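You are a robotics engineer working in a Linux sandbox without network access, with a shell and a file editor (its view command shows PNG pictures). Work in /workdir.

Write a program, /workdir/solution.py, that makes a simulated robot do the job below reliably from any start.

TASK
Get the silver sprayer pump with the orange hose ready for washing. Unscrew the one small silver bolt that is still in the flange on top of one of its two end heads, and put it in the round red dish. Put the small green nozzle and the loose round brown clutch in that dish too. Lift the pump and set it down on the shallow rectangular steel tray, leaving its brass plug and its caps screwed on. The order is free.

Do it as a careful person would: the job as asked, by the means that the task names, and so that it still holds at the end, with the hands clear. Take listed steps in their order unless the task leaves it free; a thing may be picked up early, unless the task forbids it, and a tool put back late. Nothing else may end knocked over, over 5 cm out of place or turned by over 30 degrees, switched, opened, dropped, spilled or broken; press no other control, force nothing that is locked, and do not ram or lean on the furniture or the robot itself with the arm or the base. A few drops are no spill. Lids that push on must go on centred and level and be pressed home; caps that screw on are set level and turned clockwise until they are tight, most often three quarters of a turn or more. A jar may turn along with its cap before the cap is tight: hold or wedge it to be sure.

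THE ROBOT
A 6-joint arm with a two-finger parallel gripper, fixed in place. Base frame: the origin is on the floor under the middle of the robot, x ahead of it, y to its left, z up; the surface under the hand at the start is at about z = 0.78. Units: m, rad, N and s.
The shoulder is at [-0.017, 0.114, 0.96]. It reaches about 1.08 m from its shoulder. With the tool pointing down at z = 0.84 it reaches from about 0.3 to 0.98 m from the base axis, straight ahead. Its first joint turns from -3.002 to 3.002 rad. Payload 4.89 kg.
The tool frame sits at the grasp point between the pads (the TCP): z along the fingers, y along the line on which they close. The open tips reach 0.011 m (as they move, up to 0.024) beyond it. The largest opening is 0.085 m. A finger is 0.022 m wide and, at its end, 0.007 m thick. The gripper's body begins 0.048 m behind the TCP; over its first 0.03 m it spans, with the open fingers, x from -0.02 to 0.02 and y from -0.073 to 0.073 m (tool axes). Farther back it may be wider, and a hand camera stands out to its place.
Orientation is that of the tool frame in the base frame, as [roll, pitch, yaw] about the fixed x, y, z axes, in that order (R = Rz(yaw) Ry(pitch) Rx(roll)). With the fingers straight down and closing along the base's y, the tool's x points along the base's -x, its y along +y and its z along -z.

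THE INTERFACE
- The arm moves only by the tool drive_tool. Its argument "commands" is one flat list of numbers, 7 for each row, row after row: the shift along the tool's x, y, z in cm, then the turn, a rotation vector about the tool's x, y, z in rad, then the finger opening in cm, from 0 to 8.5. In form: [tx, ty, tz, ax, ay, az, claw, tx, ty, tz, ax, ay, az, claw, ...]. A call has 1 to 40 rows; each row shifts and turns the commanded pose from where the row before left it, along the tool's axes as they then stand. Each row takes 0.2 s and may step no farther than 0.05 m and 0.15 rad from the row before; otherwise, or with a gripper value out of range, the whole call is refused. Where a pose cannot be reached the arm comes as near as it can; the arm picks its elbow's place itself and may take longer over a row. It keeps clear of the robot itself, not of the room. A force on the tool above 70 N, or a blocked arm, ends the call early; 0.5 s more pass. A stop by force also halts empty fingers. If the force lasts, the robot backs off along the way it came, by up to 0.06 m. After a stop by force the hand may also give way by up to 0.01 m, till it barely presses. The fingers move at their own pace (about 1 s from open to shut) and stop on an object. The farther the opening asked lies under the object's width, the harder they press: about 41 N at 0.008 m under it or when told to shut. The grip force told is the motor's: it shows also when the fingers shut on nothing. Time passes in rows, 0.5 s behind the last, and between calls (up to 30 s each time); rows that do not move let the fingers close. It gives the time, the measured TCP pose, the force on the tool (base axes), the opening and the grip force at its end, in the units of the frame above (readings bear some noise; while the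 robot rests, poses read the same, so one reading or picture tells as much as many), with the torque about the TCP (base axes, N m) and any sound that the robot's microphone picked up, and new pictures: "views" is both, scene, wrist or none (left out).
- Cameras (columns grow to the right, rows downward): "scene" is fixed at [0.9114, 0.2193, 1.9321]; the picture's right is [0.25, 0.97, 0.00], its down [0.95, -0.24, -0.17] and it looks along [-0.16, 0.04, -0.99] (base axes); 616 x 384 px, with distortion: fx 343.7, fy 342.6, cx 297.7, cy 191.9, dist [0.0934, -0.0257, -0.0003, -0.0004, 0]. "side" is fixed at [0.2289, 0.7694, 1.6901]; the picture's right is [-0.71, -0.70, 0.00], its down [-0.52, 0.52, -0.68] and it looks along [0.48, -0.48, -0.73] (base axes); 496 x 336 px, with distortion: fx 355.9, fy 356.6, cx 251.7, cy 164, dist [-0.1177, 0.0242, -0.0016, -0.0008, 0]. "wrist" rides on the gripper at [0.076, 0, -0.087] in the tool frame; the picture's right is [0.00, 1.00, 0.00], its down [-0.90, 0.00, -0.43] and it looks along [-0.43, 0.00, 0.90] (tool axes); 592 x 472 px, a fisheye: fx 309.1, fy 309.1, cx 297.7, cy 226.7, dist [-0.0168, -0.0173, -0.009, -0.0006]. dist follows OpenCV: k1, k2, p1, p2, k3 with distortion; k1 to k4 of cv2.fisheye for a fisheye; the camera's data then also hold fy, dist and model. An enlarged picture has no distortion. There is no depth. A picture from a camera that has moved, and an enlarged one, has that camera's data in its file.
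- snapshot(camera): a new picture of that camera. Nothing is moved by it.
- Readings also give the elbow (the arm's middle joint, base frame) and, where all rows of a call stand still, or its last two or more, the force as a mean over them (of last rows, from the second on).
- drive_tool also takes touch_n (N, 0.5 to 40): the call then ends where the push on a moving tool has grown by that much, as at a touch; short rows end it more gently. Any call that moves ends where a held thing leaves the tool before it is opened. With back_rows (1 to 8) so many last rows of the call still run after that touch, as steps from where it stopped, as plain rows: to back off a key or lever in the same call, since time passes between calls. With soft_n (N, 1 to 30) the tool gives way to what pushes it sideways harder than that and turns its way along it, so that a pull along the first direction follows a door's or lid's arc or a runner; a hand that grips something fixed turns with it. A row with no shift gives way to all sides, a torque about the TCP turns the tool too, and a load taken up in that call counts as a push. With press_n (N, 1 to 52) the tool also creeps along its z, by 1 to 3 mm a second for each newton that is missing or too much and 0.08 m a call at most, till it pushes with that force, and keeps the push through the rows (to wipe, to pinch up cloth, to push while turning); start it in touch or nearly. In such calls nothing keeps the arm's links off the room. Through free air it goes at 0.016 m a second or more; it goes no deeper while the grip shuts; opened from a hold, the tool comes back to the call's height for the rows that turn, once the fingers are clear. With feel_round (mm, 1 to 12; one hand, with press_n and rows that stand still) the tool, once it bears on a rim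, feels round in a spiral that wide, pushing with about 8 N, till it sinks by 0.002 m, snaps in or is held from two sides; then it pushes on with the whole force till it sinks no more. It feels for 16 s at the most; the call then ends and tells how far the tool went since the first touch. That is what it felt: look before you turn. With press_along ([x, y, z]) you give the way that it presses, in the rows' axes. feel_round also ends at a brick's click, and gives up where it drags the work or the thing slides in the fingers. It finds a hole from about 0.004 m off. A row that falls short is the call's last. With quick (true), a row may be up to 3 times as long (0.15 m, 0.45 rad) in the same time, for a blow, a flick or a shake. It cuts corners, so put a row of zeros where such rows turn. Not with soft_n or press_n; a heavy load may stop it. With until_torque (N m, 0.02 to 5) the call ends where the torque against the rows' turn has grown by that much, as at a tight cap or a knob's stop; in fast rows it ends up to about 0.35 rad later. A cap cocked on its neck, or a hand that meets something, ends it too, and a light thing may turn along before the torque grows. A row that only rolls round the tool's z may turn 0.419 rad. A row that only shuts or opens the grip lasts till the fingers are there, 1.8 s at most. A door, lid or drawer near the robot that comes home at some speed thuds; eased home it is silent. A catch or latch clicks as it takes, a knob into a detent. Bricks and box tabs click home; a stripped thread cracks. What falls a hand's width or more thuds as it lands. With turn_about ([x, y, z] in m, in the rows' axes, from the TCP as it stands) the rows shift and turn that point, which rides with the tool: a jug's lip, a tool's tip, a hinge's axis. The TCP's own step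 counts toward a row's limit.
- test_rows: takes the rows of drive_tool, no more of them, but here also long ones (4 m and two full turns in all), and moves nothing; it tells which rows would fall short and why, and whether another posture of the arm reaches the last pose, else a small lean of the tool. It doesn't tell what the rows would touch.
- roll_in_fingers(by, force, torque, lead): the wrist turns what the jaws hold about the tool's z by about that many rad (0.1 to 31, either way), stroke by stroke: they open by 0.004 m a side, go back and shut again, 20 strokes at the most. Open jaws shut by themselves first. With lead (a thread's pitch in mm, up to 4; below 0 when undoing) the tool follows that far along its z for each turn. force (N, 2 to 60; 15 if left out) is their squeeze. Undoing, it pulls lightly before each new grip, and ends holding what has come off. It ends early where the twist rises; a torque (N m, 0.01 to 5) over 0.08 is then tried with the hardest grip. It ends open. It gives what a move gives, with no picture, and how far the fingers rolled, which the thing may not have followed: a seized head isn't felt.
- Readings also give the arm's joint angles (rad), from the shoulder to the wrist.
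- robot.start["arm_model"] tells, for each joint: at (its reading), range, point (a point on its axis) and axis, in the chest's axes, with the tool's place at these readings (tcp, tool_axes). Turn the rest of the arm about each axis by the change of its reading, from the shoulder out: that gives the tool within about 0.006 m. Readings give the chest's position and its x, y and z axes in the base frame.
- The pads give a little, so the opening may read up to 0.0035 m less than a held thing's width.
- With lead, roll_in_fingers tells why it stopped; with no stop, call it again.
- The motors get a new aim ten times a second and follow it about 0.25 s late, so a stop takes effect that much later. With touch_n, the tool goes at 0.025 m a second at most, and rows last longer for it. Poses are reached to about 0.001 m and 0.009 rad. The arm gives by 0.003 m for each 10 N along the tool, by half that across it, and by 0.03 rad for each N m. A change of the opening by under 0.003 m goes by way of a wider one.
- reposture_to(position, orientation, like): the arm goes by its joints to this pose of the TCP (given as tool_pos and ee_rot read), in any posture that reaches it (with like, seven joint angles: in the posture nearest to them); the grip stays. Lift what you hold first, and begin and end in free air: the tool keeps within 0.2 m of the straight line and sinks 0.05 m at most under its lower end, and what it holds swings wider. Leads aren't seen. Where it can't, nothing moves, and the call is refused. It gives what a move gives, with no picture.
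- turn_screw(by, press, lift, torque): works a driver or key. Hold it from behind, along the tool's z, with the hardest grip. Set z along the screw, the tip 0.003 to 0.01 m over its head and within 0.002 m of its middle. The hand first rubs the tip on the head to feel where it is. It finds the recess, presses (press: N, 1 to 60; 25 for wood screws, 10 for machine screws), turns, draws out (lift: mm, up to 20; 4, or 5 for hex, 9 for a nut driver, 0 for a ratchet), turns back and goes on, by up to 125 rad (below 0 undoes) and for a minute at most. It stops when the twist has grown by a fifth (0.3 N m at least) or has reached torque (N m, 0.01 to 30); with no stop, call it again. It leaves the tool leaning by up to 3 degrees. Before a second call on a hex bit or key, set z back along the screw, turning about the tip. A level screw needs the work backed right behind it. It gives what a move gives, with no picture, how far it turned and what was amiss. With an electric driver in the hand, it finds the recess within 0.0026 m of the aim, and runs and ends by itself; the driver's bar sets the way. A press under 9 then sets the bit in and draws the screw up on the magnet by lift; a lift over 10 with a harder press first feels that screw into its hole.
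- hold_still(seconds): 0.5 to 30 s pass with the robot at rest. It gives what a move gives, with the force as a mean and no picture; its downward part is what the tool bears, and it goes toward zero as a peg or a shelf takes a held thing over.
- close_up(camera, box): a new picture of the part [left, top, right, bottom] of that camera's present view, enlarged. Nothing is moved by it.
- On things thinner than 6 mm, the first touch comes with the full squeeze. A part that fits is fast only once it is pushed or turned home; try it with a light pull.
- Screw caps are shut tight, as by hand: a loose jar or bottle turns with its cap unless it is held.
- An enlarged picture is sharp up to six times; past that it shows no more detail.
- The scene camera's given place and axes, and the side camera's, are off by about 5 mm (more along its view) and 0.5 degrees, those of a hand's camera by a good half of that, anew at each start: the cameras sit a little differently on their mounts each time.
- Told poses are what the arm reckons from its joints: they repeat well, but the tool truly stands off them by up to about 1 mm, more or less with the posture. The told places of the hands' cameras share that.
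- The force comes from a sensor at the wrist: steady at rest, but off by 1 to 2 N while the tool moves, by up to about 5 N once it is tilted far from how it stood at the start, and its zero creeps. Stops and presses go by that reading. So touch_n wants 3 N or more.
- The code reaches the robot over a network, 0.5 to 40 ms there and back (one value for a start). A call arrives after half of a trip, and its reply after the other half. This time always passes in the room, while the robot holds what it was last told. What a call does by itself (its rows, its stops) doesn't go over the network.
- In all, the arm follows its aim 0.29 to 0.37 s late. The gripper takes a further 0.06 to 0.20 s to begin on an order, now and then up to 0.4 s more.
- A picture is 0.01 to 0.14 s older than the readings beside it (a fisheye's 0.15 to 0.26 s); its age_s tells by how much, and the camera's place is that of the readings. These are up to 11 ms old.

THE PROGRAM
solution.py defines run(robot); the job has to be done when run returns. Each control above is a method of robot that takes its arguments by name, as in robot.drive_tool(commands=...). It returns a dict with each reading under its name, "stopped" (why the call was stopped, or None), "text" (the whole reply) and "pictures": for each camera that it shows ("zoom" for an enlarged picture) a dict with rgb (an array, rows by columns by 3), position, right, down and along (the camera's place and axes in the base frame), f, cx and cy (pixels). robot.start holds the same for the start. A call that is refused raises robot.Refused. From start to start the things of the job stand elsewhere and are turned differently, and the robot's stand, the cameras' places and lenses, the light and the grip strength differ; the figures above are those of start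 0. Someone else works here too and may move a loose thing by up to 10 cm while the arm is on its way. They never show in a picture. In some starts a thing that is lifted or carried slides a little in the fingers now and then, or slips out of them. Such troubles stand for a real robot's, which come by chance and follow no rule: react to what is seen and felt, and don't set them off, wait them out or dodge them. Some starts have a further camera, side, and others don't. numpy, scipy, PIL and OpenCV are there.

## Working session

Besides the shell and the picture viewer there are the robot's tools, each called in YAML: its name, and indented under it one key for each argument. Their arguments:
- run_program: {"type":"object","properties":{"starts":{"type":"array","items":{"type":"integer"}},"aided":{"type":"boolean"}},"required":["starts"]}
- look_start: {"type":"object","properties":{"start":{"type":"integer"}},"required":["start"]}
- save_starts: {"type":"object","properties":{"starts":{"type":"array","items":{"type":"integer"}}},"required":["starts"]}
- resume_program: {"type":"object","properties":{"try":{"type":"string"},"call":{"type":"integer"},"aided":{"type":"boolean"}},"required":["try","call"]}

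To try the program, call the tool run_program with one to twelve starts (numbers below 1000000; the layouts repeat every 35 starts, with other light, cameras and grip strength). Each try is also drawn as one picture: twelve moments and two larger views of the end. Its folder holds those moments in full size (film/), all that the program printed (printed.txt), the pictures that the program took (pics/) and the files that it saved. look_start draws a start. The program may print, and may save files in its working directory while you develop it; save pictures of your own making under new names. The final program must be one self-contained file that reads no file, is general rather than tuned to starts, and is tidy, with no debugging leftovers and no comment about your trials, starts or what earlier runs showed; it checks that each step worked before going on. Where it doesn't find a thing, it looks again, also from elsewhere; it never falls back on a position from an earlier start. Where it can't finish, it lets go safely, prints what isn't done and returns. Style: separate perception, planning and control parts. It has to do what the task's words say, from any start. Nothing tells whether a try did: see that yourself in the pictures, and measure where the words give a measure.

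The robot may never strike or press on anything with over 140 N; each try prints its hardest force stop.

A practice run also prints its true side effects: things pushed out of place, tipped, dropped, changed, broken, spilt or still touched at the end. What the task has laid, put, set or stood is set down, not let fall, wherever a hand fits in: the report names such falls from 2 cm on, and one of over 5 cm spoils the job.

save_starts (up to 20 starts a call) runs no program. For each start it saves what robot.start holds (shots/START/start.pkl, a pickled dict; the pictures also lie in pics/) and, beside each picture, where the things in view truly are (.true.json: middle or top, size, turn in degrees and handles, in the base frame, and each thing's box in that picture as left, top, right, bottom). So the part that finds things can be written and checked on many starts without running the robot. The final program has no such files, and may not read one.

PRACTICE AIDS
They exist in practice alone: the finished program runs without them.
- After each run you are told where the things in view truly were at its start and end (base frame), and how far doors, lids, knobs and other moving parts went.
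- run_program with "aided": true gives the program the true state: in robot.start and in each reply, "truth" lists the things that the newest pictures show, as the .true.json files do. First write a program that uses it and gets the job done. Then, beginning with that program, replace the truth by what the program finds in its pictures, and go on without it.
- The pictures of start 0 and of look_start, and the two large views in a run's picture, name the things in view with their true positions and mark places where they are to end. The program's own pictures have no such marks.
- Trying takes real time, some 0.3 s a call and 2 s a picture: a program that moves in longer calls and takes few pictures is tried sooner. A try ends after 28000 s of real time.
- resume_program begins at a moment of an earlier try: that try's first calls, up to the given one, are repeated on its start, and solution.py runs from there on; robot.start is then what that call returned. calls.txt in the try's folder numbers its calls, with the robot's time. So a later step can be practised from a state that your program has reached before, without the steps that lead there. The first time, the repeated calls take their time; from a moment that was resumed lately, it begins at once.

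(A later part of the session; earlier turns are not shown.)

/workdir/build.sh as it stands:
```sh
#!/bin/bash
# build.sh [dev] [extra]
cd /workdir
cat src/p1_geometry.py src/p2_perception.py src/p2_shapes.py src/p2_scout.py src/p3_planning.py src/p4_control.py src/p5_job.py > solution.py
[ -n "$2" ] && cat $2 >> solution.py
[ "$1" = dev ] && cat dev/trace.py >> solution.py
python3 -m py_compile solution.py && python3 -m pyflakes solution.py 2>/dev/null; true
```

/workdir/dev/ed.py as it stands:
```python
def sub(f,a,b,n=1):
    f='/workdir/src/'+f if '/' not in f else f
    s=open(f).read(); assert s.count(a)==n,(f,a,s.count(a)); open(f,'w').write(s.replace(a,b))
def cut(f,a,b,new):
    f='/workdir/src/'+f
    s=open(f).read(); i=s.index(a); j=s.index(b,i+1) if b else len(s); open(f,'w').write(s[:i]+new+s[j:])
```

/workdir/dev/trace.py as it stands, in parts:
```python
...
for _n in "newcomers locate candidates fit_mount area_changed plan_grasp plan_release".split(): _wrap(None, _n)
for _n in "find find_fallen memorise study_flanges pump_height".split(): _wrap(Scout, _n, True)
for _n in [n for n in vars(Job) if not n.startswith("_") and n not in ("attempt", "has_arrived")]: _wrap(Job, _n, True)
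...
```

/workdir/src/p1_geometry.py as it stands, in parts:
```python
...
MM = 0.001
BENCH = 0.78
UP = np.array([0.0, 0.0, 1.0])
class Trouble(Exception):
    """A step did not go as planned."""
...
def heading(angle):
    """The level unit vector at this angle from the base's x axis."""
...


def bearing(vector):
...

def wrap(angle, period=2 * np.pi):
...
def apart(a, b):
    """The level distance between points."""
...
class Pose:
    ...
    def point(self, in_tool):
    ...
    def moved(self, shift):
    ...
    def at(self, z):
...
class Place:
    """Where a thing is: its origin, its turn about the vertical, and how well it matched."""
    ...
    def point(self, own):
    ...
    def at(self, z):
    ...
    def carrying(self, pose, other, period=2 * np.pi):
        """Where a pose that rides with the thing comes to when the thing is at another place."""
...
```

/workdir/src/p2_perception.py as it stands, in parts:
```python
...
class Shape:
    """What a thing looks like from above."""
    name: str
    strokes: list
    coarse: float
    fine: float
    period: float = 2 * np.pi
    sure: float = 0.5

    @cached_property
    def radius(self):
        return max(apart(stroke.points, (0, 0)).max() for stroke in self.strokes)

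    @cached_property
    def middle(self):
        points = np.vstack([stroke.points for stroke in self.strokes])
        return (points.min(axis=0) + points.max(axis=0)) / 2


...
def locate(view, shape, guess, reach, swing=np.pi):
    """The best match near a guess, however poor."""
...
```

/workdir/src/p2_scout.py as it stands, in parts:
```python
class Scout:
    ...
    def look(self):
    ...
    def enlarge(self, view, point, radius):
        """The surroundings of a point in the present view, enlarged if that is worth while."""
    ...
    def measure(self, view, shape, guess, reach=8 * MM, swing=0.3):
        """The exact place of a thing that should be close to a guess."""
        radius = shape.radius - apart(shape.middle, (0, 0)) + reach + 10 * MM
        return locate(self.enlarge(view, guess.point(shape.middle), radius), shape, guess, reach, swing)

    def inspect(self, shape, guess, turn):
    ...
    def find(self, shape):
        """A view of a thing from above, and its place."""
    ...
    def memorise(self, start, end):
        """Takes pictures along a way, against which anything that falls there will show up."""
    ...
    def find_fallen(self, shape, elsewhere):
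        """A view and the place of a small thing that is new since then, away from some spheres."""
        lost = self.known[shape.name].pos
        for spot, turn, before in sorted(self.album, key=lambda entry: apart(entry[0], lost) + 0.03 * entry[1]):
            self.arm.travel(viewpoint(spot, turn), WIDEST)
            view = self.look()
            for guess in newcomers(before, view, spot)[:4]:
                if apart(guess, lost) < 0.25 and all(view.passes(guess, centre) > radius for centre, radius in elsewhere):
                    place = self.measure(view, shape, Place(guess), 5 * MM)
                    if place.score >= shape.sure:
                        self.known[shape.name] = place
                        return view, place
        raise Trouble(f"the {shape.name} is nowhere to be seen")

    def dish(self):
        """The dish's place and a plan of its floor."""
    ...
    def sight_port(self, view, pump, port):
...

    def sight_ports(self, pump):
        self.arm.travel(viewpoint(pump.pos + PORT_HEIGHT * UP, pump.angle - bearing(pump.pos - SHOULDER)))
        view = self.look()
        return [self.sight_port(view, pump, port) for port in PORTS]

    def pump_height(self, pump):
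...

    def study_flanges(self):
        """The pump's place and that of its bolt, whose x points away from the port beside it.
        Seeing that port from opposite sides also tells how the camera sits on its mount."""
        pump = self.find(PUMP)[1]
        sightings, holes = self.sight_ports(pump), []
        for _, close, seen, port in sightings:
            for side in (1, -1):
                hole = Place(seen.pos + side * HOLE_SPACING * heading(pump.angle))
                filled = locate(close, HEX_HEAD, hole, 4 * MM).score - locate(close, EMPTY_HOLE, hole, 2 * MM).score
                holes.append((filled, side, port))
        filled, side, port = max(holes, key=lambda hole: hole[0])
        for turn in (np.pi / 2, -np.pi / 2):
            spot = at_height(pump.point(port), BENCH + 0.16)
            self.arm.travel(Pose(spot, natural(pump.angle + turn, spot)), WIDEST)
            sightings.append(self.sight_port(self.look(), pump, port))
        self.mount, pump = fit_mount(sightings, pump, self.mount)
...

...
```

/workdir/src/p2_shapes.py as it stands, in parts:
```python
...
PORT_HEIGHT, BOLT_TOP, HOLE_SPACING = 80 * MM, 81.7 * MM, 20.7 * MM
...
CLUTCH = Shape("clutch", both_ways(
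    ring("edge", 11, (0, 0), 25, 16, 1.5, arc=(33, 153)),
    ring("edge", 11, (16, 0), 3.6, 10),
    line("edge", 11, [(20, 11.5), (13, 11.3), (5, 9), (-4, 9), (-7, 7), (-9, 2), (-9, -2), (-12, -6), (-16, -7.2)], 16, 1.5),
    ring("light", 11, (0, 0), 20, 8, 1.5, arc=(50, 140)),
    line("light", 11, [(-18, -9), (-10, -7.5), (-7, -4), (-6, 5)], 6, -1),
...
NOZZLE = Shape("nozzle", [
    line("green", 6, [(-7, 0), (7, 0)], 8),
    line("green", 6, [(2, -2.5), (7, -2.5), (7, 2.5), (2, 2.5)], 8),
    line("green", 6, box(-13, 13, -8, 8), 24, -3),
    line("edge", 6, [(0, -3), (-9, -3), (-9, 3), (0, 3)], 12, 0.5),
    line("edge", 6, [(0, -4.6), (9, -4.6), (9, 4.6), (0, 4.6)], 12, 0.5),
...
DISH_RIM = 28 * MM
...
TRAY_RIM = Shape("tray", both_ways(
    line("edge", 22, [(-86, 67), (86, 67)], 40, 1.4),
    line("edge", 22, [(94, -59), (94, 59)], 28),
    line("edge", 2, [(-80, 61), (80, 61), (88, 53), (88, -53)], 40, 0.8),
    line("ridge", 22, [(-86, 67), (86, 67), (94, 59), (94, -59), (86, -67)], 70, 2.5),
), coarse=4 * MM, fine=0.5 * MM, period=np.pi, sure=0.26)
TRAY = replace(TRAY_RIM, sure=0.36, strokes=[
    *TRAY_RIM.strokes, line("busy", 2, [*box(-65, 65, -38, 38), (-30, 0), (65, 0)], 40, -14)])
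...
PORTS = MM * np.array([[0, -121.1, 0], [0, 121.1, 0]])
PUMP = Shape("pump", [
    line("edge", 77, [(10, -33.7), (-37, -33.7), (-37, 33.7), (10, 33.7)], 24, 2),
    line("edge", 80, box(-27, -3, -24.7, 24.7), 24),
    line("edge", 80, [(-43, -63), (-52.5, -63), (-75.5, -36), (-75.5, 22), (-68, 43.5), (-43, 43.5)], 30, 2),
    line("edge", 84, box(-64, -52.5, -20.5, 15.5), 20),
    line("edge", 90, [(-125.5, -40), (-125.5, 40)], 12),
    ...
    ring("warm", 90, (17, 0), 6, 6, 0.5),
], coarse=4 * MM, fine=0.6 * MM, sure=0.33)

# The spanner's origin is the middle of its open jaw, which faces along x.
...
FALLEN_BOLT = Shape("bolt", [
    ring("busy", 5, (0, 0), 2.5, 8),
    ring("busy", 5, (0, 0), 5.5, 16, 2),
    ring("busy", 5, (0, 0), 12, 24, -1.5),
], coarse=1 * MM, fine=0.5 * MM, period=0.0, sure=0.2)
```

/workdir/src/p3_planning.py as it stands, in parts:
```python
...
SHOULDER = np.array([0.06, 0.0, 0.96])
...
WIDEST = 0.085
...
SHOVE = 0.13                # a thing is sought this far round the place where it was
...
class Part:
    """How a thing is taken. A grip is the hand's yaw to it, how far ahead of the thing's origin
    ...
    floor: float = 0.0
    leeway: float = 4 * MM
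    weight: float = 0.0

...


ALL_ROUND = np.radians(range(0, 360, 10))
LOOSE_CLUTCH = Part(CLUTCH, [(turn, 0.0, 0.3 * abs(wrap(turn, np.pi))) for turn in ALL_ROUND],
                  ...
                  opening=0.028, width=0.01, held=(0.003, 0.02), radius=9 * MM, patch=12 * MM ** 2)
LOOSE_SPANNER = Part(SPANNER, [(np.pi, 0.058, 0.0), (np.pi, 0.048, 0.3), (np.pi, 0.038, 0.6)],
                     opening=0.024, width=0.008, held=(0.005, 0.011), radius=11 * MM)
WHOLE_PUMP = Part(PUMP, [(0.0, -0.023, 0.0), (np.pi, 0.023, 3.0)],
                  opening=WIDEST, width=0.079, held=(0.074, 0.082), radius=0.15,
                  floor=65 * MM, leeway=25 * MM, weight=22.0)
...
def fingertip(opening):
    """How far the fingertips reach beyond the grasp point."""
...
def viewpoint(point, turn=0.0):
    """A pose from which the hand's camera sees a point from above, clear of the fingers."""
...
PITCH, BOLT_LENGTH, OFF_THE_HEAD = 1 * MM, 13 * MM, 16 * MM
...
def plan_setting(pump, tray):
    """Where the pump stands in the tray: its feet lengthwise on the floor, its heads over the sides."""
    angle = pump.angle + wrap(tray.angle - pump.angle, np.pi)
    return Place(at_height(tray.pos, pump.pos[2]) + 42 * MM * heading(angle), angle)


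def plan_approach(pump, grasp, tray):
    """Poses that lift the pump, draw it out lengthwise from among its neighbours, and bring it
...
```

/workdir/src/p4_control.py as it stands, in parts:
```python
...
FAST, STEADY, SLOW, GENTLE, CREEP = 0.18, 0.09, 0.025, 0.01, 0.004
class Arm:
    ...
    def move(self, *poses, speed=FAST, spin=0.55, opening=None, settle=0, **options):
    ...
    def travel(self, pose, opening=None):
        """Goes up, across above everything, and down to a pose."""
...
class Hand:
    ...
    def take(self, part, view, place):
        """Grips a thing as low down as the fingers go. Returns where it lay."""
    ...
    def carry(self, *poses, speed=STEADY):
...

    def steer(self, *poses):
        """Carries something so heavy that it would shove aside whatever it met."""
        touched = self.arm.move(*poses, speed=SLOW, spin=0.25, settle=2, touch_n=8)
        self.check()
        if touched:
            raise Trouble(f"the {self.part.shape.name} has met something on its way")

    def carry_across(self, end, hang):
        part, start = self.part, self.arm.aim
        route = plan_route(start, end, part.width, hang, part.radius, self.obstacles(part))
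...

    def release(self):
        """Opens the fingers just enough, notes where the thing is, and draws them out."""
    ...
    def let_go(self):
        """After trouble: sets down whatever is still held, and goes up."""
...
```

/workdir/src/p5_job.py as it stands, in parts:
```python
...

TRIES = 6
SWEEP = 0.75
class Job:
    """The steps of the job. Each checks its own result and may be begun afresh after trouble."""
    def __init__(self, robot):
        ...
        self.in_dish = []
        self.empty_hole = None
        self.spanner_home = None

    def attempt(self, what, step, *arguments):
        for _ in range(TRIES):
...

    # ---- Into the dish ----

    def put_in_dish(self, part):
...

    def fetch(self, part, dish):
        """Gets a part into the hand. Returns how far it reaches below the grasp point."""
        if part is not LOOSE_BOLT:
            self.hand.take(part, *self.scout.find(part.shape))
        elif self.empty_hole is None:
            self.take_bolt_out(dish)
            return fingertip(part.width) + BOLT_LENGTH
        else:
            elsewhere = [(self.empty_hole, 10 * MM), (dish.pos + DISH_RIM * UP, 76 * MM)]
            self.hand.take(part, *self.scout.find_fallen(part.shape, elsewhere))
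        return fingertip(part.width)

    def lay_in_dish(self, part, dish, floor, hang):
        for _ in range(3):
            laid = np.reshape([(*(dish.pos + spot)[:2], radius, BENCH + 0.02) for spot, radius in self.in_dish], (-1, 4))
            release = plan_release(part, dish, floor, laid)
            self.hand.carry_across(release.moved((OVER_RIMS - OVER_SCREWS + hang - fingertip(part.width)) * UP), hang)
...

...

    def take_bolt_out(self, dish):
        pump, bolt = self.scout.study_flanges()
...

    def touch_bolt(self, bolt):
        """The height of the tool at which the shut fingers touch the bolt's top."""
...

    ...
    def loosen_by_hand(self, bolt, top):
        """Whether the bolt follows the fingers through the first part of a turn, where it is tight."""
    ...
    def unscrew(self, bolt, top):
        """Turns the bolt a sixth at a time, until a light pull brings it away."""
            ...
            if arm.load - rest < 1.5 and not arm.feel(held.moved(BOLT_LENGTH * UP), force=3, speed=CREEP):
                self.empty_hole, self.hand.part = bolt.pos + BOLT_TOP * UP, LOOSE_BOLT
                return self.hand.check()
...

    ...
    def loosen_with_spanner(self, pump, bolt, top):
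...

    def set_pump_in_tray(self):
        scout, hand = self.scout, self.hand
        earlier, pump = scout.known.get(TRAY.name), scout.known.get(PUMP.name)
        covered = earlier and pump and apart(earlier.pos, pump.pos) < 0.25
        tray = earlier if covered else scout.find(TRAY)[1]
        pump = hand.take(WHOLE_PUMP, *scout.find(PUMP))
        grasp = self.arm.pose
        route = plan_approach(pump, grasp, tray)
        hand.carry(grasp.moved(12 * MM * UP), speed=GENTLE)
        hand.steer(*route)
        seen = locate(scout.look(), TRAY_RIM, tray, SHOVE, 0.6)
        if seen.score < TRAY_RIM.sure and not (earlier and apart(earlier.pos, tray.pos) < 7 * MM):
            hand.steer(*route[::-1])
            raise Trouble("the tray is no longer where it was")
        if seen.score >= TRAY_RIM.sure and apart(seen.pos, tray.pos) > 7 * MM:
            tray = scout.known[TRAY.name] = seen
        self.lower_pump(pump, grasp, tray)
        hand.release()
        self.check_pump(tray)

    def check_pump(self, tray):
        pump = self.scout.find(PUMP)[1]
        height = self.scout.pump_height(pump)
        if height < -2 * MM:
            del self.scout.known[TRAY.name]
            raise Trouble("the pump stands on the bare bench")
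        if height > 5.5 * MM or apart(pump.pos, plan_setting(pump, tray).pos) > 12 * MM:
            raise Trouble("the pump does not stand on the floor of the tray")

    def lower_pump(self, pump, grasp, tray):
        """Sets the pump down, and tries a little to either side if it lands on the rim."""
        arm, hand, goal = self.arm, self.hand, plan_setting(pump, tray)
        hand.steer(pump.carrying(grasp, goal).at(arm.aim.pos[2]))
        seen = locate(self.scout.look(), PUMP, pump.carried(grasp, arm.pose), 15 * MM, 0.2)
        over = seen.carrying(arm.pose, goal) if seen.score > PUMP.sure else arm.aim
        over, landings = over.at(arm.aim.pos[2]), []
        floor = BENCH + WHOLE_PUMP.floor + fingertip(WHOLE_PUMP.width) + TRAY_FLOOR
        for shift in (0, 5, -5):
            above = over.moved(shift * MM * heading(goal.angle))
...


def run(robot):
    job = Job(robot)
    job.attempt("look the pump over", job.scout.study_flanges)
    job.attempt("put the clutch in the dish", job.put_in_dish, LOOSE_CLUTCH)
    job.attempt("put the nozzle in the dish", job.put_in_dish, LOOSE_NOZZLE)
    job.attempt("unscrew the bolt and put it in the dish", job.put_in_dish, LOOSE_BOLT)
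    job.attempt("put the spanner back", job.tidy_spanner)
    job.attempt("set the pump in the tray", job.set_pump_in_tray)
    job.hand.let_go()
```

```bash
cd /workdir; python3 - <<'E'
exec(open('/workdir/dev/ed.py').read())
sub('p2_perception.py','''    """What a thing looks like from above."""''','''    """What a thing looks like from above. It is matched on grids from coarse to fine, at each of
    some heights above a guess, and counts as found with a score of at least sure."""''')
sub('p2_perception.py','''    sure: float = 0.5
''','''    sure: float = 0.5
    heights: tuple = (0.0,)
''')
sub('p2_shapes.py','''], coarse=4 * MM, fine=0.6 * MM, sure=0.33)
''','''], coarse=4 * MM, fine=0.6 * MM, sure=0.35)

# Once it has been handled, the pump may stand on something. Its size in a picture tells how high.
HANDLED_PUMP = replace(PUMP, heights=tuple(MM * np.arange(-4, 25, 4)))
''')
sub('p2_scout.py','''        return locate(self.enlarge(view, guess.point(shape.middle), radius), shape, guess, reach, swing)
''','''        close = self.enlarge(view, guess.point(shape.middle), radius)
        return max((locate(close, shape, guess.at(guess.pos[2] + height), reach, swing) for height in shape.heights),
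                   key=lambda place: place.score)
''')
cut('p2_scout.py','    def sight_ports','    def study_flanges','')
sub('p2_scout.py','''        sightings, holes = self.sight_ports(pump), []
''','''        self.arm.travel(viewpoint(pump.pos + PORT_HEIGHT * UP, pump.angle - bearing(pump.pos - SHOULDER)))
        view = self.look()
        sightings, holes = [self.sight_port(view, pump, port) for port in PORTS], []
''')
sub('p2_scout.py','''        lost = self.known[shape.name].pos
''','''        last = self.known[shape.name]
        if last.score >= shape.sure:
            self.arm.travel(viewpoint(last.pos), WIDEST)
            view = self.look()
            place = self.measure(view, shape, last, 5 * MM)
            if place.score >= shape.sure:
                return view, place
        lost = last.pos
''')
sub('p3_planning.py','42 * MM * heading(angle)','38 * MM * heading(angle)')
cut('p3_planning.py','ALL_ROUND =','LOOSE_SPANNER =','''def all_round(skew, *offsets):
    """Grips from every side; skew is what a radian away from square across the thing costs."""
    return [(turn, ahead, skew * abs(wrap(turn, np.pi)) + abs(ahead) / (7 * MM))
            for turn in np.radians(range(0, 360, 10)) for ahead in (0.0, *offsets)]


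LOOSE_CLUTCH = Part(CLUTCH, all_round(0.3), opening=0.066, width=0.05, held=(0.04, 0.056),
                    radius=26 * MM, patch=1200 * MM ** 2)
LOOSE_NOZZLE = Part(NOZZLE, all_round(1.5, -7 * MM, 7 * MM), opening=0.026, width=0.009, held=(0.004, 0.021),
                    radius=9 * MM, patch=60 * MM ** 2)
LOOSE_BOLT = Part(FALLEN_BOLT, all_round(0.0, -7 * MM, 7 * MM), opening=0.028, width=0.01, held=(0.003, 0.02),
                  radius=9 * MM, patch=12 * MM ** 2)
''')
sub('p3_planning.py','leeway: float = 4 * MM','leeway: float = 8 * MM')
sub('p3_planning.py','held=(0.005, 0.011), radius=11 * MM)','held=(0.005, 0.011), radius=11 * MM, leeway=4 * MM)')
cut('p4_control.py','    def steer','    def carry_across','''    def steer(self, *poses):
        """Carries something so heavy that it would shove aside whatever it met. A single jolt
        may come from the load itself, so only a repeated stop counts."""
        for pose in poses:
            if all(self.arm.move(pose, speed=SLOW, spin=0.25, touch_n=10) for _ in range(3)):
                raise Trouble(f"the {self.part.shape.name} has met something on its way")
        self.carry()

''')
cut('p5_job.py','    def set_pump_in_tray','    def lower_pump','''    def set_pump_in_tray(self):
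        scout, hand = self.scout, self.hand
        earlier = scout.known.get(TRAY.name)
        if earlier and apart(earlier.pos, scout.known[PUMP.name].pos) < 0.25:
            if self.pump_is_in(earlier):
                return
            self.take_pump_home(*self.lift_pump(earlier), earlier)
        tray = scout.find(TRAY)[1]
        pump, grasp = self.lift_pump(tray)
        seen = locate(scout.look(), TRAY_RIM, tray, SHOVE, 0.6)
        in_sight = seen.score >= TRAY_RIM.sure and apart(seen.pos, tray.pos) < 25 * MM
        if not in_sight and not (earlier and apart(earlier.pos, tray.pos) < 7 * MM):
            self.take_pump_home(pump, grasp, tray)
            raise Trouble("the tray is no longer where it was")
        self.lower_pump(pump, grasp, tray)
        hand.release()
        if not self.pump_is_in(tray):
            raise Trouble("the pump does not stand on the floor of the tray")

    def pump_is_in(self, tray):
        pump = self.scout.find(HANDLED_PUMP)[1]
        return pump.pos[2] < BENCH + 10 * MM and apart(pump.pos, plan_setting(pump, tray).pos) < 12 * MM

    def lift_pump(self, tray):
        """Brings the pump beside the tray. Returns where it stood and where the hand gripped it."""
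        pump = self.hand.take(WHOLE_PUMP, *self.scout.find(HANDLED_PUMP if self.pump_home else PUMP))
        self.pump_home, grasp = self.pump_home or pump, self.arm.pose
        self.hand.carry(grasp.moved(12 * MM * UP), speed=GENTLE)
        self.hand.steer(*plan_approach(pump, grasp, tray))
        return pump, grasp

    def take_pump_home(self, pump, grasp, tray):
        """Puts the pump back where it first stood, so that the tray can be seen whole."""
        self.hand.steer(*plan_approach(self.pump_home, pump.carrying(grasp, self.pump_home), tray)[::-1])
        self.hand.let_go()

''')
sub('p5_job.py','        self.spanner_home = None\n','        self.spanner_home = None\n        self.pump_home = None\n')
sub('p5_job.py','for shift in (0, 5, -5):','for shift in (0, -4, -8, 4):')
cut('p5_job.py','    def attempt','    # ---- Into','''    def attempt(self, what, step):
        """Whether a step gets done within a few tries."""
        for _ in range(TRIES):
            try:
                step()
                return True
            except Trouble as trouble:
                print(f"While trying to {what}: {trouble}.")
                self.hand.let_go()
        return False

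''')
sub('p5_job.py','TRIES = 6','TRIES = 4')
cut('p5_job.py','def run(robot):',None,'''def run(robot):
    job = Job(robot)
    job.attempt("look the pump over", job.scout.study_flanges)
    steps = {
        "put the clutch in the dish": lambda: job.put_in_dish(LOOSE_CLUTCH),
        "put the nozzle in the dish": lambda: job.put_in_dish(LOOSE_NOZZLE),
        "unscrew the bolt and put it in the dish": lambda: job.put_in_dish(LOOSE_BOLT),
        "put the spanner back": job.tidy_spanner,
        "set the pump in the tray": job.set_pump_in_tray,
    }
    # What fell too close to the pump can be reached once the pump has gone, so there are two rounds.
    for _ in range(2):
        steps = {what: step for what, step in steps.items() if not job.attempt(what, step)}
    job.hand.let_go()
    for what in steps:
        print(f"Not done: {what}.")
''')
sub('/workdir/dev/trace.py','study_flanges pump_height"','study_flanges"')
E
./build.sh dev; grep -n "plan_setting" -A5 src/p3_planning.py | head -12
```

```text
263:def plan_setting(pump, tray):
264-    """Where the pump stands in the tray: its feet lengthwise on the floor, its heads over the sides."""
265-    angle = pump.angle + wrap(tray.angle - pump.angle, np.pi)
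266-    return Place(at_height(tray.pos, pump.pos[2]) + 38 * MM * heading(angle), angle)
267-
268-
--
273:    over = pump.carrying(lifted, plan_setting(pump, tray))
274-    sides = [over.moved(side * 0.17 * heading(over.yaw + np.pi / 2) + 0.03 * heading(over.yaw)) for side in (1, -1)]
275-    beside = max(sides, key=lambda pose: apart(pose.pos, SHOULDER))
276-    lengthwise = heading(pump.angle + np.pi / 2)
277-    return lifted, lifted.moved(np.clip((beside.pos - lifted.pos) @ lengthwise, -0.08, 0.08) * lengthwise), beside
```

```bash
cd /workdir; python3 - <<'E'
exec(open('/workdir/dev/ed.py').read())
cut('p5_job.py','    def fetch','    def lay_in_dish','''    def fetch(self, part, dish):
        """Gets a part into the hand. Returns how far it reaches below the grasp point."""
        if part is not LOOSE_BOLT:
            self.hand.take(part, *self.scout.find(part.shape))
            return fingertip(part.width)
        pump, bolt = self.scout.study_flanges()
        if bolt.score > 0:
            self.take_bolt_out(pump, bolt, dish)
            return fingertip(part.width) + BOLT_LENGTH
        if self.hole is None:
            raise Trouble("no bolt is seen in the flanges")
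        elsewhere = [(self.hole, 10 * MM), (dish.pos + DISH_RIM * UP, 76 * MM)]
        self.hand.take(part, *self.scout.find_fallen(part.shape, elsewhere))
        return fingertip(part.width)

''')
cut('p5_job.py','    def take_bolt_out','    def touch_bolt','''    def take_bolt_out(self, pump, bolt, dish):
        top = self.touch_bolt(bolt)
        bolt = bolt.at(max(BENCH, top - fingertip(0) - BOLT_TOP))
        if not self.loosen_by_hand(bolt, top):
            self.loosen_with_spanner(pump, bolt, top)
        self.scout.memorise(bolt.pos, dish.pos)
        self.hole, self.scout.known[FALLEN_BOLT.name] = bolt.pos + BOLT_TOP * UP, Place(bolt.pos)
        self.unscrew(bolt, top)

''')
sub('p5_job.py','self.empty_hole, self.hand.part = bolt.pos + BOLT_TOP * UP, LOOSE_BOLT','self.hand.part = LOOSE_BOLT')
sub('p5_job.py','self.empty_hole = None','self.hole = None')
sub('p2_scout.py','''        """The pump's place and that of its bolt, whose x points away from the port beside it.
''','''        """The pump's place and that of its bolt, whose x points away from the port beside it and
        whose score is below zero if all four holes look empty.
''')
E
./build.sh dev; for r in runs/029_start{1,2,17,20} runs/030_start{13,28} runs/028_start5; do grep "bolt head P.* 0.004 \|empty hole" $r/log.txt | head -8 | sed 's/.* s\([0-9.-]*\)).*/\1/' | paste - - | awk '{printf "%.2f ", $1-$2} END {print ""}'; done
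```

```text
0.28 -0.57 -0.56 -0.54 
0.34 -0.65 -0.56 -0.50 
0.30 -0.63 -0.52 -0.56 
0.32 -0.70 -0.32 -0.30 
0.35 -0.55 -0.52 -0.44 
0.35 -0.68 -0.57 -0.48 
0.28 -0.58 -0.55 -0.40 
```

```bash
cd /workdir; ls; ls runs | tail -20; wc -l src/*; cat build.sh
```

```text
__pycache__
build.sh
dev
pics
runs
shots
solution.py
src
start0
v
024_start9
025_start0
026_start1
026_start2
026_start20
026_start9
027_start0
027_start13
027_start20
027_start5
028_start13
028_start20
028_start5
029_start1
029_start17
029_start2
029_start20
030_start1
030_start13
030_start28
  117 src/p1_geometry.py
  257 src/p2_perception.py
  135 src/p2_scout.py
  105 src/p2_shapes.py
  277 src/p3_planning.py
  188 src/p4_control.py
  292 src/p5_job.py
 1371 total
#!/bin/bash
# build.sh [dev] [extra]
cd /workdir
cat src/p1_geometry.py src/p2_perception.py src/p2_shapes.py src/p2_scout.py src/p3_planning.py src/p4_control.py src/p5_job.py > solution.py
[ -n "$2" ] && cat $2 >> solution.py
[ "$1" = dev ] && cat dev/trace.py >> solution.py
python3 -m py_compile solution.py && python3 -m pyflakes solution.py 2>/dev/null; true
```

```bash
cd /workdir; cat src/p5_job.py
```

```text
# ======================================================================================
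# The job
# ======================================================================================

TRIES = 4
SWEEP = 0.75


class Job:
    """The steps of the job. Each checks its own result and may be begun afresh after trouble."""

    def __init__(self, robot):
        self.arm = Arm(robot)
        self.scout = Scout(robot, self.arm)
        self.hand = Hand(self.arm, self.scout)
        self.dish_before = {}
        self.in_dish = []
        self.hole = None
        self.spanner_home = None
        self.pump_home = None

    def attempt(self, what, step):
        """Whether a step gets done within a few tries."""
        for _ in range(TRIES):
            try:
                step()
                return True
            except Trouble as trouble:
                print(f"While trying to {what}: {trouble}.")
                self.hand.let_go()
        return False

    # ---- Into the dish ----

    def put_in_dish(self, part):
        dish, floor = self.scout.dish()
        before = self.dish_before.setdefault(part.shape.name, floor)
        if not self.has_arrived(part, dish, before, floor):
            hang = self.fetch(part, dish)
            self.lay_in_dish(part, dish, floor, hang)
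            dish, floor = self.scout.dish()
            if not self.has_arrived(part, dish, before, floor):
                raise Trouble(f"the {part.shape.name} is not seen in the dish")
        self.in_dish.append((self.scout.known[part.shape.name].pos - dish.pos, part.radius))

    def has_arrived(self, part, dish, before, floor):
        """Whether a part left the fingers by the dish, and the dish shows something new."""
        last = self.scout.known.get(part.shape.name)
        return last and apart(last.pos, dish.pos) < 0.11 and area_changed(before, floor) > part.patch

    def fetch(self, part, dish):
        """Gets a part into the hand. Returns how far it reaches below the grasp point."""
        if part is not LOOSE_BOLT:
            self.hand.take(part, *self.scout.find(part.shape))
            return fingertip(part.width)
        pump, bolt = self.scout.study_flanges()
        if bolt.score > 0:
            self.take_bolt_out(pump, bolt, dish)
            return fingertip(part.width) + BOLT_LENGTH
        if self.hole is None:
            raise Trouble("no bolt is seen in the flanges")
        elsewhere = [(self.hole, 10 * MM), (dish.pos + DISH_RIM * UP, 76 * MM)]
        self.hand.take(part, *self.scout.find_fallen(part.shape, elsewhere))
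        return fingertip(part.width)

    def lay_in_dish(self, part, dish, floor, hang):
        for _ in range(3):
            laid = np.reshape([(*(dish.pos + spot)[:2], radius, BENCH + 0.02) for spot, radius in self.in_dish], (-1, 4))
            release = plan_release(part, dish, floor, laid)
            self.hand.carry_across(release.moved((OVER_RIMS - OVER_SCREWS + hang - fingertip(part.width)) * UP), hang)
            seen = locate(self.scout.look(), DISH, dish, SHOVE)
            if apart(seen.pos, dish.pos) < 10 * MM:
                self.hand.ease(release)
                return self.hand.release()
            dish, floor = seen, None
        raise Trouble("the dish is not under the hand")

    # ---- The bolt ----

    def take_bolt_out(self, pump, bolt, dish):
        top = self.touch_bolt(bolt)
        bolt = bolt.at(max(BENCH, top - fingertip(0) - BOLT_TOP))
        if not self.loosen_by_hand(bolt, top):
            self.loosen_with_spanner(pump, bolt, top)
        self.scout.memorise(bolt.pos, dish.pos)
        self.hole, self.scout.known[FALLEN_BOLT.name] = bolt.pos + BOLT_TOP * UP, Place(bolt.pos)
        self.unscrew(bolt, top)

    def touch_bolt(self, bolt):
        """The height of the tool at which the shut fingers touch the bolt's top."""
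        above = on_bolt(bolt, 0, BENCH + BOLT_TOP + fingertip(0) + 12 * MM).moved(3 * MM * heading(bolt.angle))
        self.arm.travel(above, 0.0)
        touched = self.arm.feel(above.moved(-16.5 * MM * UP), force=3, speed=CREEP)
        top = self.arm.pose.pos[2]
        self.arm.move(above, speed=SLOW)
        if not touched or top < above.pos[2] - 15 * MM:
            raise Trouble("the bolt's head is not felt")
        return top

    def straddle(self, bolt, turn, top):
        """Lowers the open fingers round the bolt's head. Returns their height."""
        pose = on_bolt(bolt, turn, top - 4.6 * MM)
        self.arm.travel(pose.moved(12 * MM * UP), OFF_THE_HEAD)
        if self.arm.feel(pose, speed=CREEP) and self.arm.pose.pos[2] > pose.pos[2] + 1.5 * MM:
            raise Trouble("the fingers do not get round the bolt's head")
        self.arm.move(pose, speed=GENTLE, settle=1)
        return pose.pos[2]

    def loosen_by_hand(self, bolt, top):
        """Whether the bolt follows the fingers through the first part of a turn, where it is tight."""
        flats, gained = self.scout.look_at_flats(bolt), 0.0
        while gained < SIXTH / 2:
            start = square_on(bolt, flats, -0.7)
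            turn = min(0.7, 0.7 - start)
            height = self.straddle(bolt, start, top)
            self.arm.drive(stroke(bolt, height, start, start, start + turn), turn_about=list(PIVOT))
            self.arm.grip(OFF_THE_HEAD)
            before, flats = flats, self.scout.look_at_flats(bolt)
            followed = wrap(flats - before - turn / 2, SIXTH) + turn / 2
            if followed < 0.35 * turn:
                return False
            gained += followed
        return True

    def unscrew(self, bolt, top):
        """Turns the bolt a sixth at a time, until a light pull brings it away."""
        arm = self.arm
        turn = start = square_on(bolt, self.scout.look_at_flats(bolt), -SIXTH / 2)
        height = self.straddle(bolt, start, top)
        rest = arm.load
        for _ in range(int(6 * BOLT_LENGTH / PITCH)):
            rows = stroke(bolt, height, turn, start, SIXTH / 2)
            height += PITCH * (SIXTH / 2 - start) / (2 * np.pi)
            turn, start = SIXTH / 2, -SIXTH / 2
            held = on_bolt(bolt, turn, height)
            arm.drive(rows + [(held.moved(2 * MM * UP), 0.0)] * 5, turn_about=list(PIVOT))
            if not 8 * MM < arm.width < 13 * MM:
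                raise Trouble("the fingers have lost the bolt's head")
            if arm.load - rest < 1.5 and not arm.feel(held.moved(BOLT_LENGTH * UP), force=3, speed=CREEP):
                self.hand.part = LOOSE_BOLT
                return self.hand.check()
            arm.move(held, speed=SLOW, settle=1)
        raise Trouble("the bolt does not come out")

    # ---- The spanner, for a bolt that is too tight for the fingers ----

    def loosen_with_spanner(self, pump, bolt, top):
        flats = self.scout.flats(bolt)
        spanner, held_at = self.lift_spanner()
        for _ in range(3):
            self.pull_spanner(spanner, held_at, at_height(bolt.pos, top - 3.4 * MM), spanner_line(pump, bolt, flats, SWEEP))
            spanner, held_at = self.spanner_in_hand(spanner, held_at)
            before, flats = flats, self.scout.flats(bolt)
            if abs(wrap(flats - before, SIXTH)) > 0.15:
                return self.lay_spanner_back(spanner, held_at)
        self.lay_spanner_back(spanner, held_at)
        raise Trouble("the spanner has not turned the bolt")

    def lift_spanner(self):
        spanner = self.hand.take(LOOSE_SPANNER, *self.scout.find(SPANNER))
        self.spanner_home, grasp = self.spanner_home or spanner, self.arm.aim
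        clear = grasp.moved(4 * MM * UP + drawing_out(spanner, self.hand.obstacles(LOOSE_SPANNER)))
        self.hand.carry(grasp.moved(4 * MM * UP), speed=GENTLE)
        self.hand.carry(clear, clear.at(OVER_PUMP + fingertip(0)))
        return self.spanner_in_hand(spanner, grasp)

    def spanner_in_hand(self, spanner, held_at):
        """The spanner's place as seen in the hand, and the hand's pose."""
        seen = self.scout.measure(self.scout.look(), SPANNER, spanner.carried(held_at, self.arm.pose), 12 * MM)
        if seen.score < 0.5 * SPANNER.sure:
            raise Trouble("the spanner's jaw is not seen in the hand")
        return seen, self.arm.pose

    def pull_spanner(self, spanner, held_at, centre, line):
        """Pushes the jaw onto the head along a line, turns it and draws it off."""
        arm, jaw = self.arm, (spanner.pos - held_at.pos) * (1, 1, 0) @ held_at.rotation
        seated = Pose.placing(jaw, centre, natural(line + held_at.yaw - spanner.angle, centre))
        ready = seated.moved(-20 * MM * heading(line))
        self.hand.carry(arm.aim.at(OVER_PUMP + fingertip(0)), ready.at(OVER_PUMP + fingertip(0)), ready)
        arm.settle_on(ready)
        sweep = 0.0
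        for wiggle in (0, 0, 1, -1, 1.5, -1.5, 0.5, -0.5, 1, -1):
            left = (seated.pos - arm.pose.pos) @ heading(line)
            if left < 2.5 * MM:
                sweep = SWEEP
                break
            aside = seated.moved(wiggle * MM * heading(line + np.pi / 2) - left * heading(line))
            arm.drive([(arm.aim.toward(aside, row / 5), 0.0) for row in range(1, 6)],
                      press_n=3, press_along=list(heading(line) @ seated.rotation))
        pivot = (centre - arm.pose.pos) * (1, 1, 0) @ arm.aim.rotation
        turns = sweep * np.array([*np.linspace(0, 1, 16), 1, 0.93])
        arm.drive([(Pose.placing(pivot, centre, seated.yaw + turn), 0.0) for turn in turns])
        self.hand.carry(arm.aim.moved(-25 * MM * heading(line + turns[-1])), speed=SLOW)

    def lay_spanner_back(self, spanner, held_at):
        hand, home = self.hand, self.spanner_home
        back = spanner.carrying(held_at, home).at(BENCH + fingertip(0) + 5 * MM)
        back = replace(back, yaw=natural(back.yaw, back.pos))
        clear = back.moved(drawing_out(home, hand.obstacles(LOOSE_SPANNER)))
        hand.carry(self.arm.aim.at(OVER_PUMP + fingertip(0)), clear.at(OVER_PUMP + fingertip(0)), clear)
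        hand.ease(back, SLOW)
        hand.ease(self.arm.aim.moved(-7 * MM * UP), CREEP)
        hand.release()
        self.scout.known[SPANNER.name] = home

    def tidy_spanner(self):
        """Makes sure that a borrowed spanner lies where it was found."""
        if self.spanner_home and not self.spanner_is_home():
            self.lay_spanner_back(*self.lift_spanner())
            if not self.spanner_is_home():
                raise Trouble("the spanner is out of its place")

    def spanner_is_home(self):
        spanner, home = self.scout.find(SPANNER)[1], self.spanner_home
        return apart(spanner.pos, home.pos) < 0.03 and abs(wrap(spanner.angle - home.angle)) < 0.25

    # ---- The pump ----

    def set_pump_in_tray(self):
        scout, hand = self.scout, self.hand
        earlier = scout.known.get(TRAY.name)
        if earlier and apart(earlier.pos, scout.known[PUMP.name].pos) < 0.25:
            if self.pump_is_in(earlier):
                return
            self.take_pump_home(*self.lift_pump(earlier), earlier)
        tray = scout.find(TRAY)[1]
        pump, grasp = self.lift_pump(tray)
        seen = locate(scout.look(), TRAY_RIM, tray, SHOVE, 0.6)
        in_sight = seen.score >= TRAY_RIM.sure and apart(seen.pos, tray.pos) < 25 * MM
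        if not in_sight and not (earlier and apart(earlier.pos, tray.pos) < 7 * MM):
            self.take_pump_home(pump, grasp, tray)
            raise Trouble("the tray is no longer where it was")
        self.lower_pump(pump, grasp, tray)
        hand.release()
        if not self.pump_is_in(tray):
            raise Trouble("the pump does not stand on the floor of the tray")

    def pump_is_in(self, tray):
        pump = self.scout.find(HANDLED_PUMP)[1]
        return pump.pos[2] < BENCH + 10 * MM and apart(pump.pos, plan_setting(pump, tray).pos) < 12 * MM

    def lift_pump(self, tray):
        """Brings the pump beside the tray. Returns where it stood and where the hand gripped it."""
        pump = self.hand.take(WHOLE_PUMP, *self.scout.find(HANDLED_PUMP if self.pump_home else PUMP))
        self.pump_home, grasp = self.pump_home or pump, self.arm.pose
        self.hand.carry(grasp.moved(12 * MM * UP), speed=GENTLE)
        self.hand.steer(*plan_approach(pump, grasp, tray))
        return pump, grasp

    def take_pump_home(self, pump, grasp, tray):
        """Puts the pump back where it first stood, so that the tray can be seen whole."""
        self.hand.steer(*plan_approach(self.pump_home, pump.carrying(grasp, self.pump_home), tray)[::-1])
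        self.hand.let_go()

    def lower_pump(self, pump, grasp, tray):
        """Sets the pump down, and tries a little to either side if it lands on the rim."""
        arm, hand, goal = self.arm, self.hand, plan_setting(pump, tray)
        hand.steer(pump.carrying(grasp, goal).at(arm.aim.pos[2]))
        seen = locate(self.scout.look(), PUMP, pump.carried(grasp, arm.pose), 15 * MM, 0.2)
        over = seen.carrying(arm.pose, goal) if seen.score > PUMP.sure else arm.aim
        over, landings = over.at(arm.aim.pos[2]), []
        floor = BENCH + WHOLE_PUMP.floor + fingertip(WHOLE_PUMP.width) + TRAY_FLOOR
        for shift in (0, -4, -8, 4):
            above = over.moved(shift * MM * heading(goal.angle))
            hand.carry(arm.aim.at(over.pos[2]), above, speed=SLOW)
            hand.ease(above.at(floor - 12 * MM))
            if arm.pose.pos[2] < floor + 4 * MM:
                return
            landings.append((arm.pose.pos[2], above))
        lowest = min(landings, key=lambda landing: landing[0])[1]
        hand.carry(arm.aim.at(over.pos[2]), lowest, speed=SLOW)
        hand.ease(lowest.at(floor - 12 * MM))


def run(robot):
    job = Job(robot)
    job.attempt("look the pump over", job.scout.study_flanges)
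    steps = {
        "put the clutch in the dish": lambda: job.put_in_dish(LOOSE_CLUTCH),
        "put the nozzle in the dish": lambda: job.put_in_dish(LOOSE_NOZZLE),
        "unscrew the bolt and put it in the dish": lambda: job.put_in_dish(LOOSE_BOLT),
        "put the spanner back": job.tidy_spanner,
        "set the pump in the tray": job.set_pump_in_tray,
    }
    # What fell too close to the pump can be reached once the pump has gone, so there are two rounds.
    for _ in range(2):
        steps = {what: step for what, step in steps.items() if not job.attempt(what, step)}
    job.hand.let_go()
    for what in steps:
        print(f"Not done: {what}.")
```

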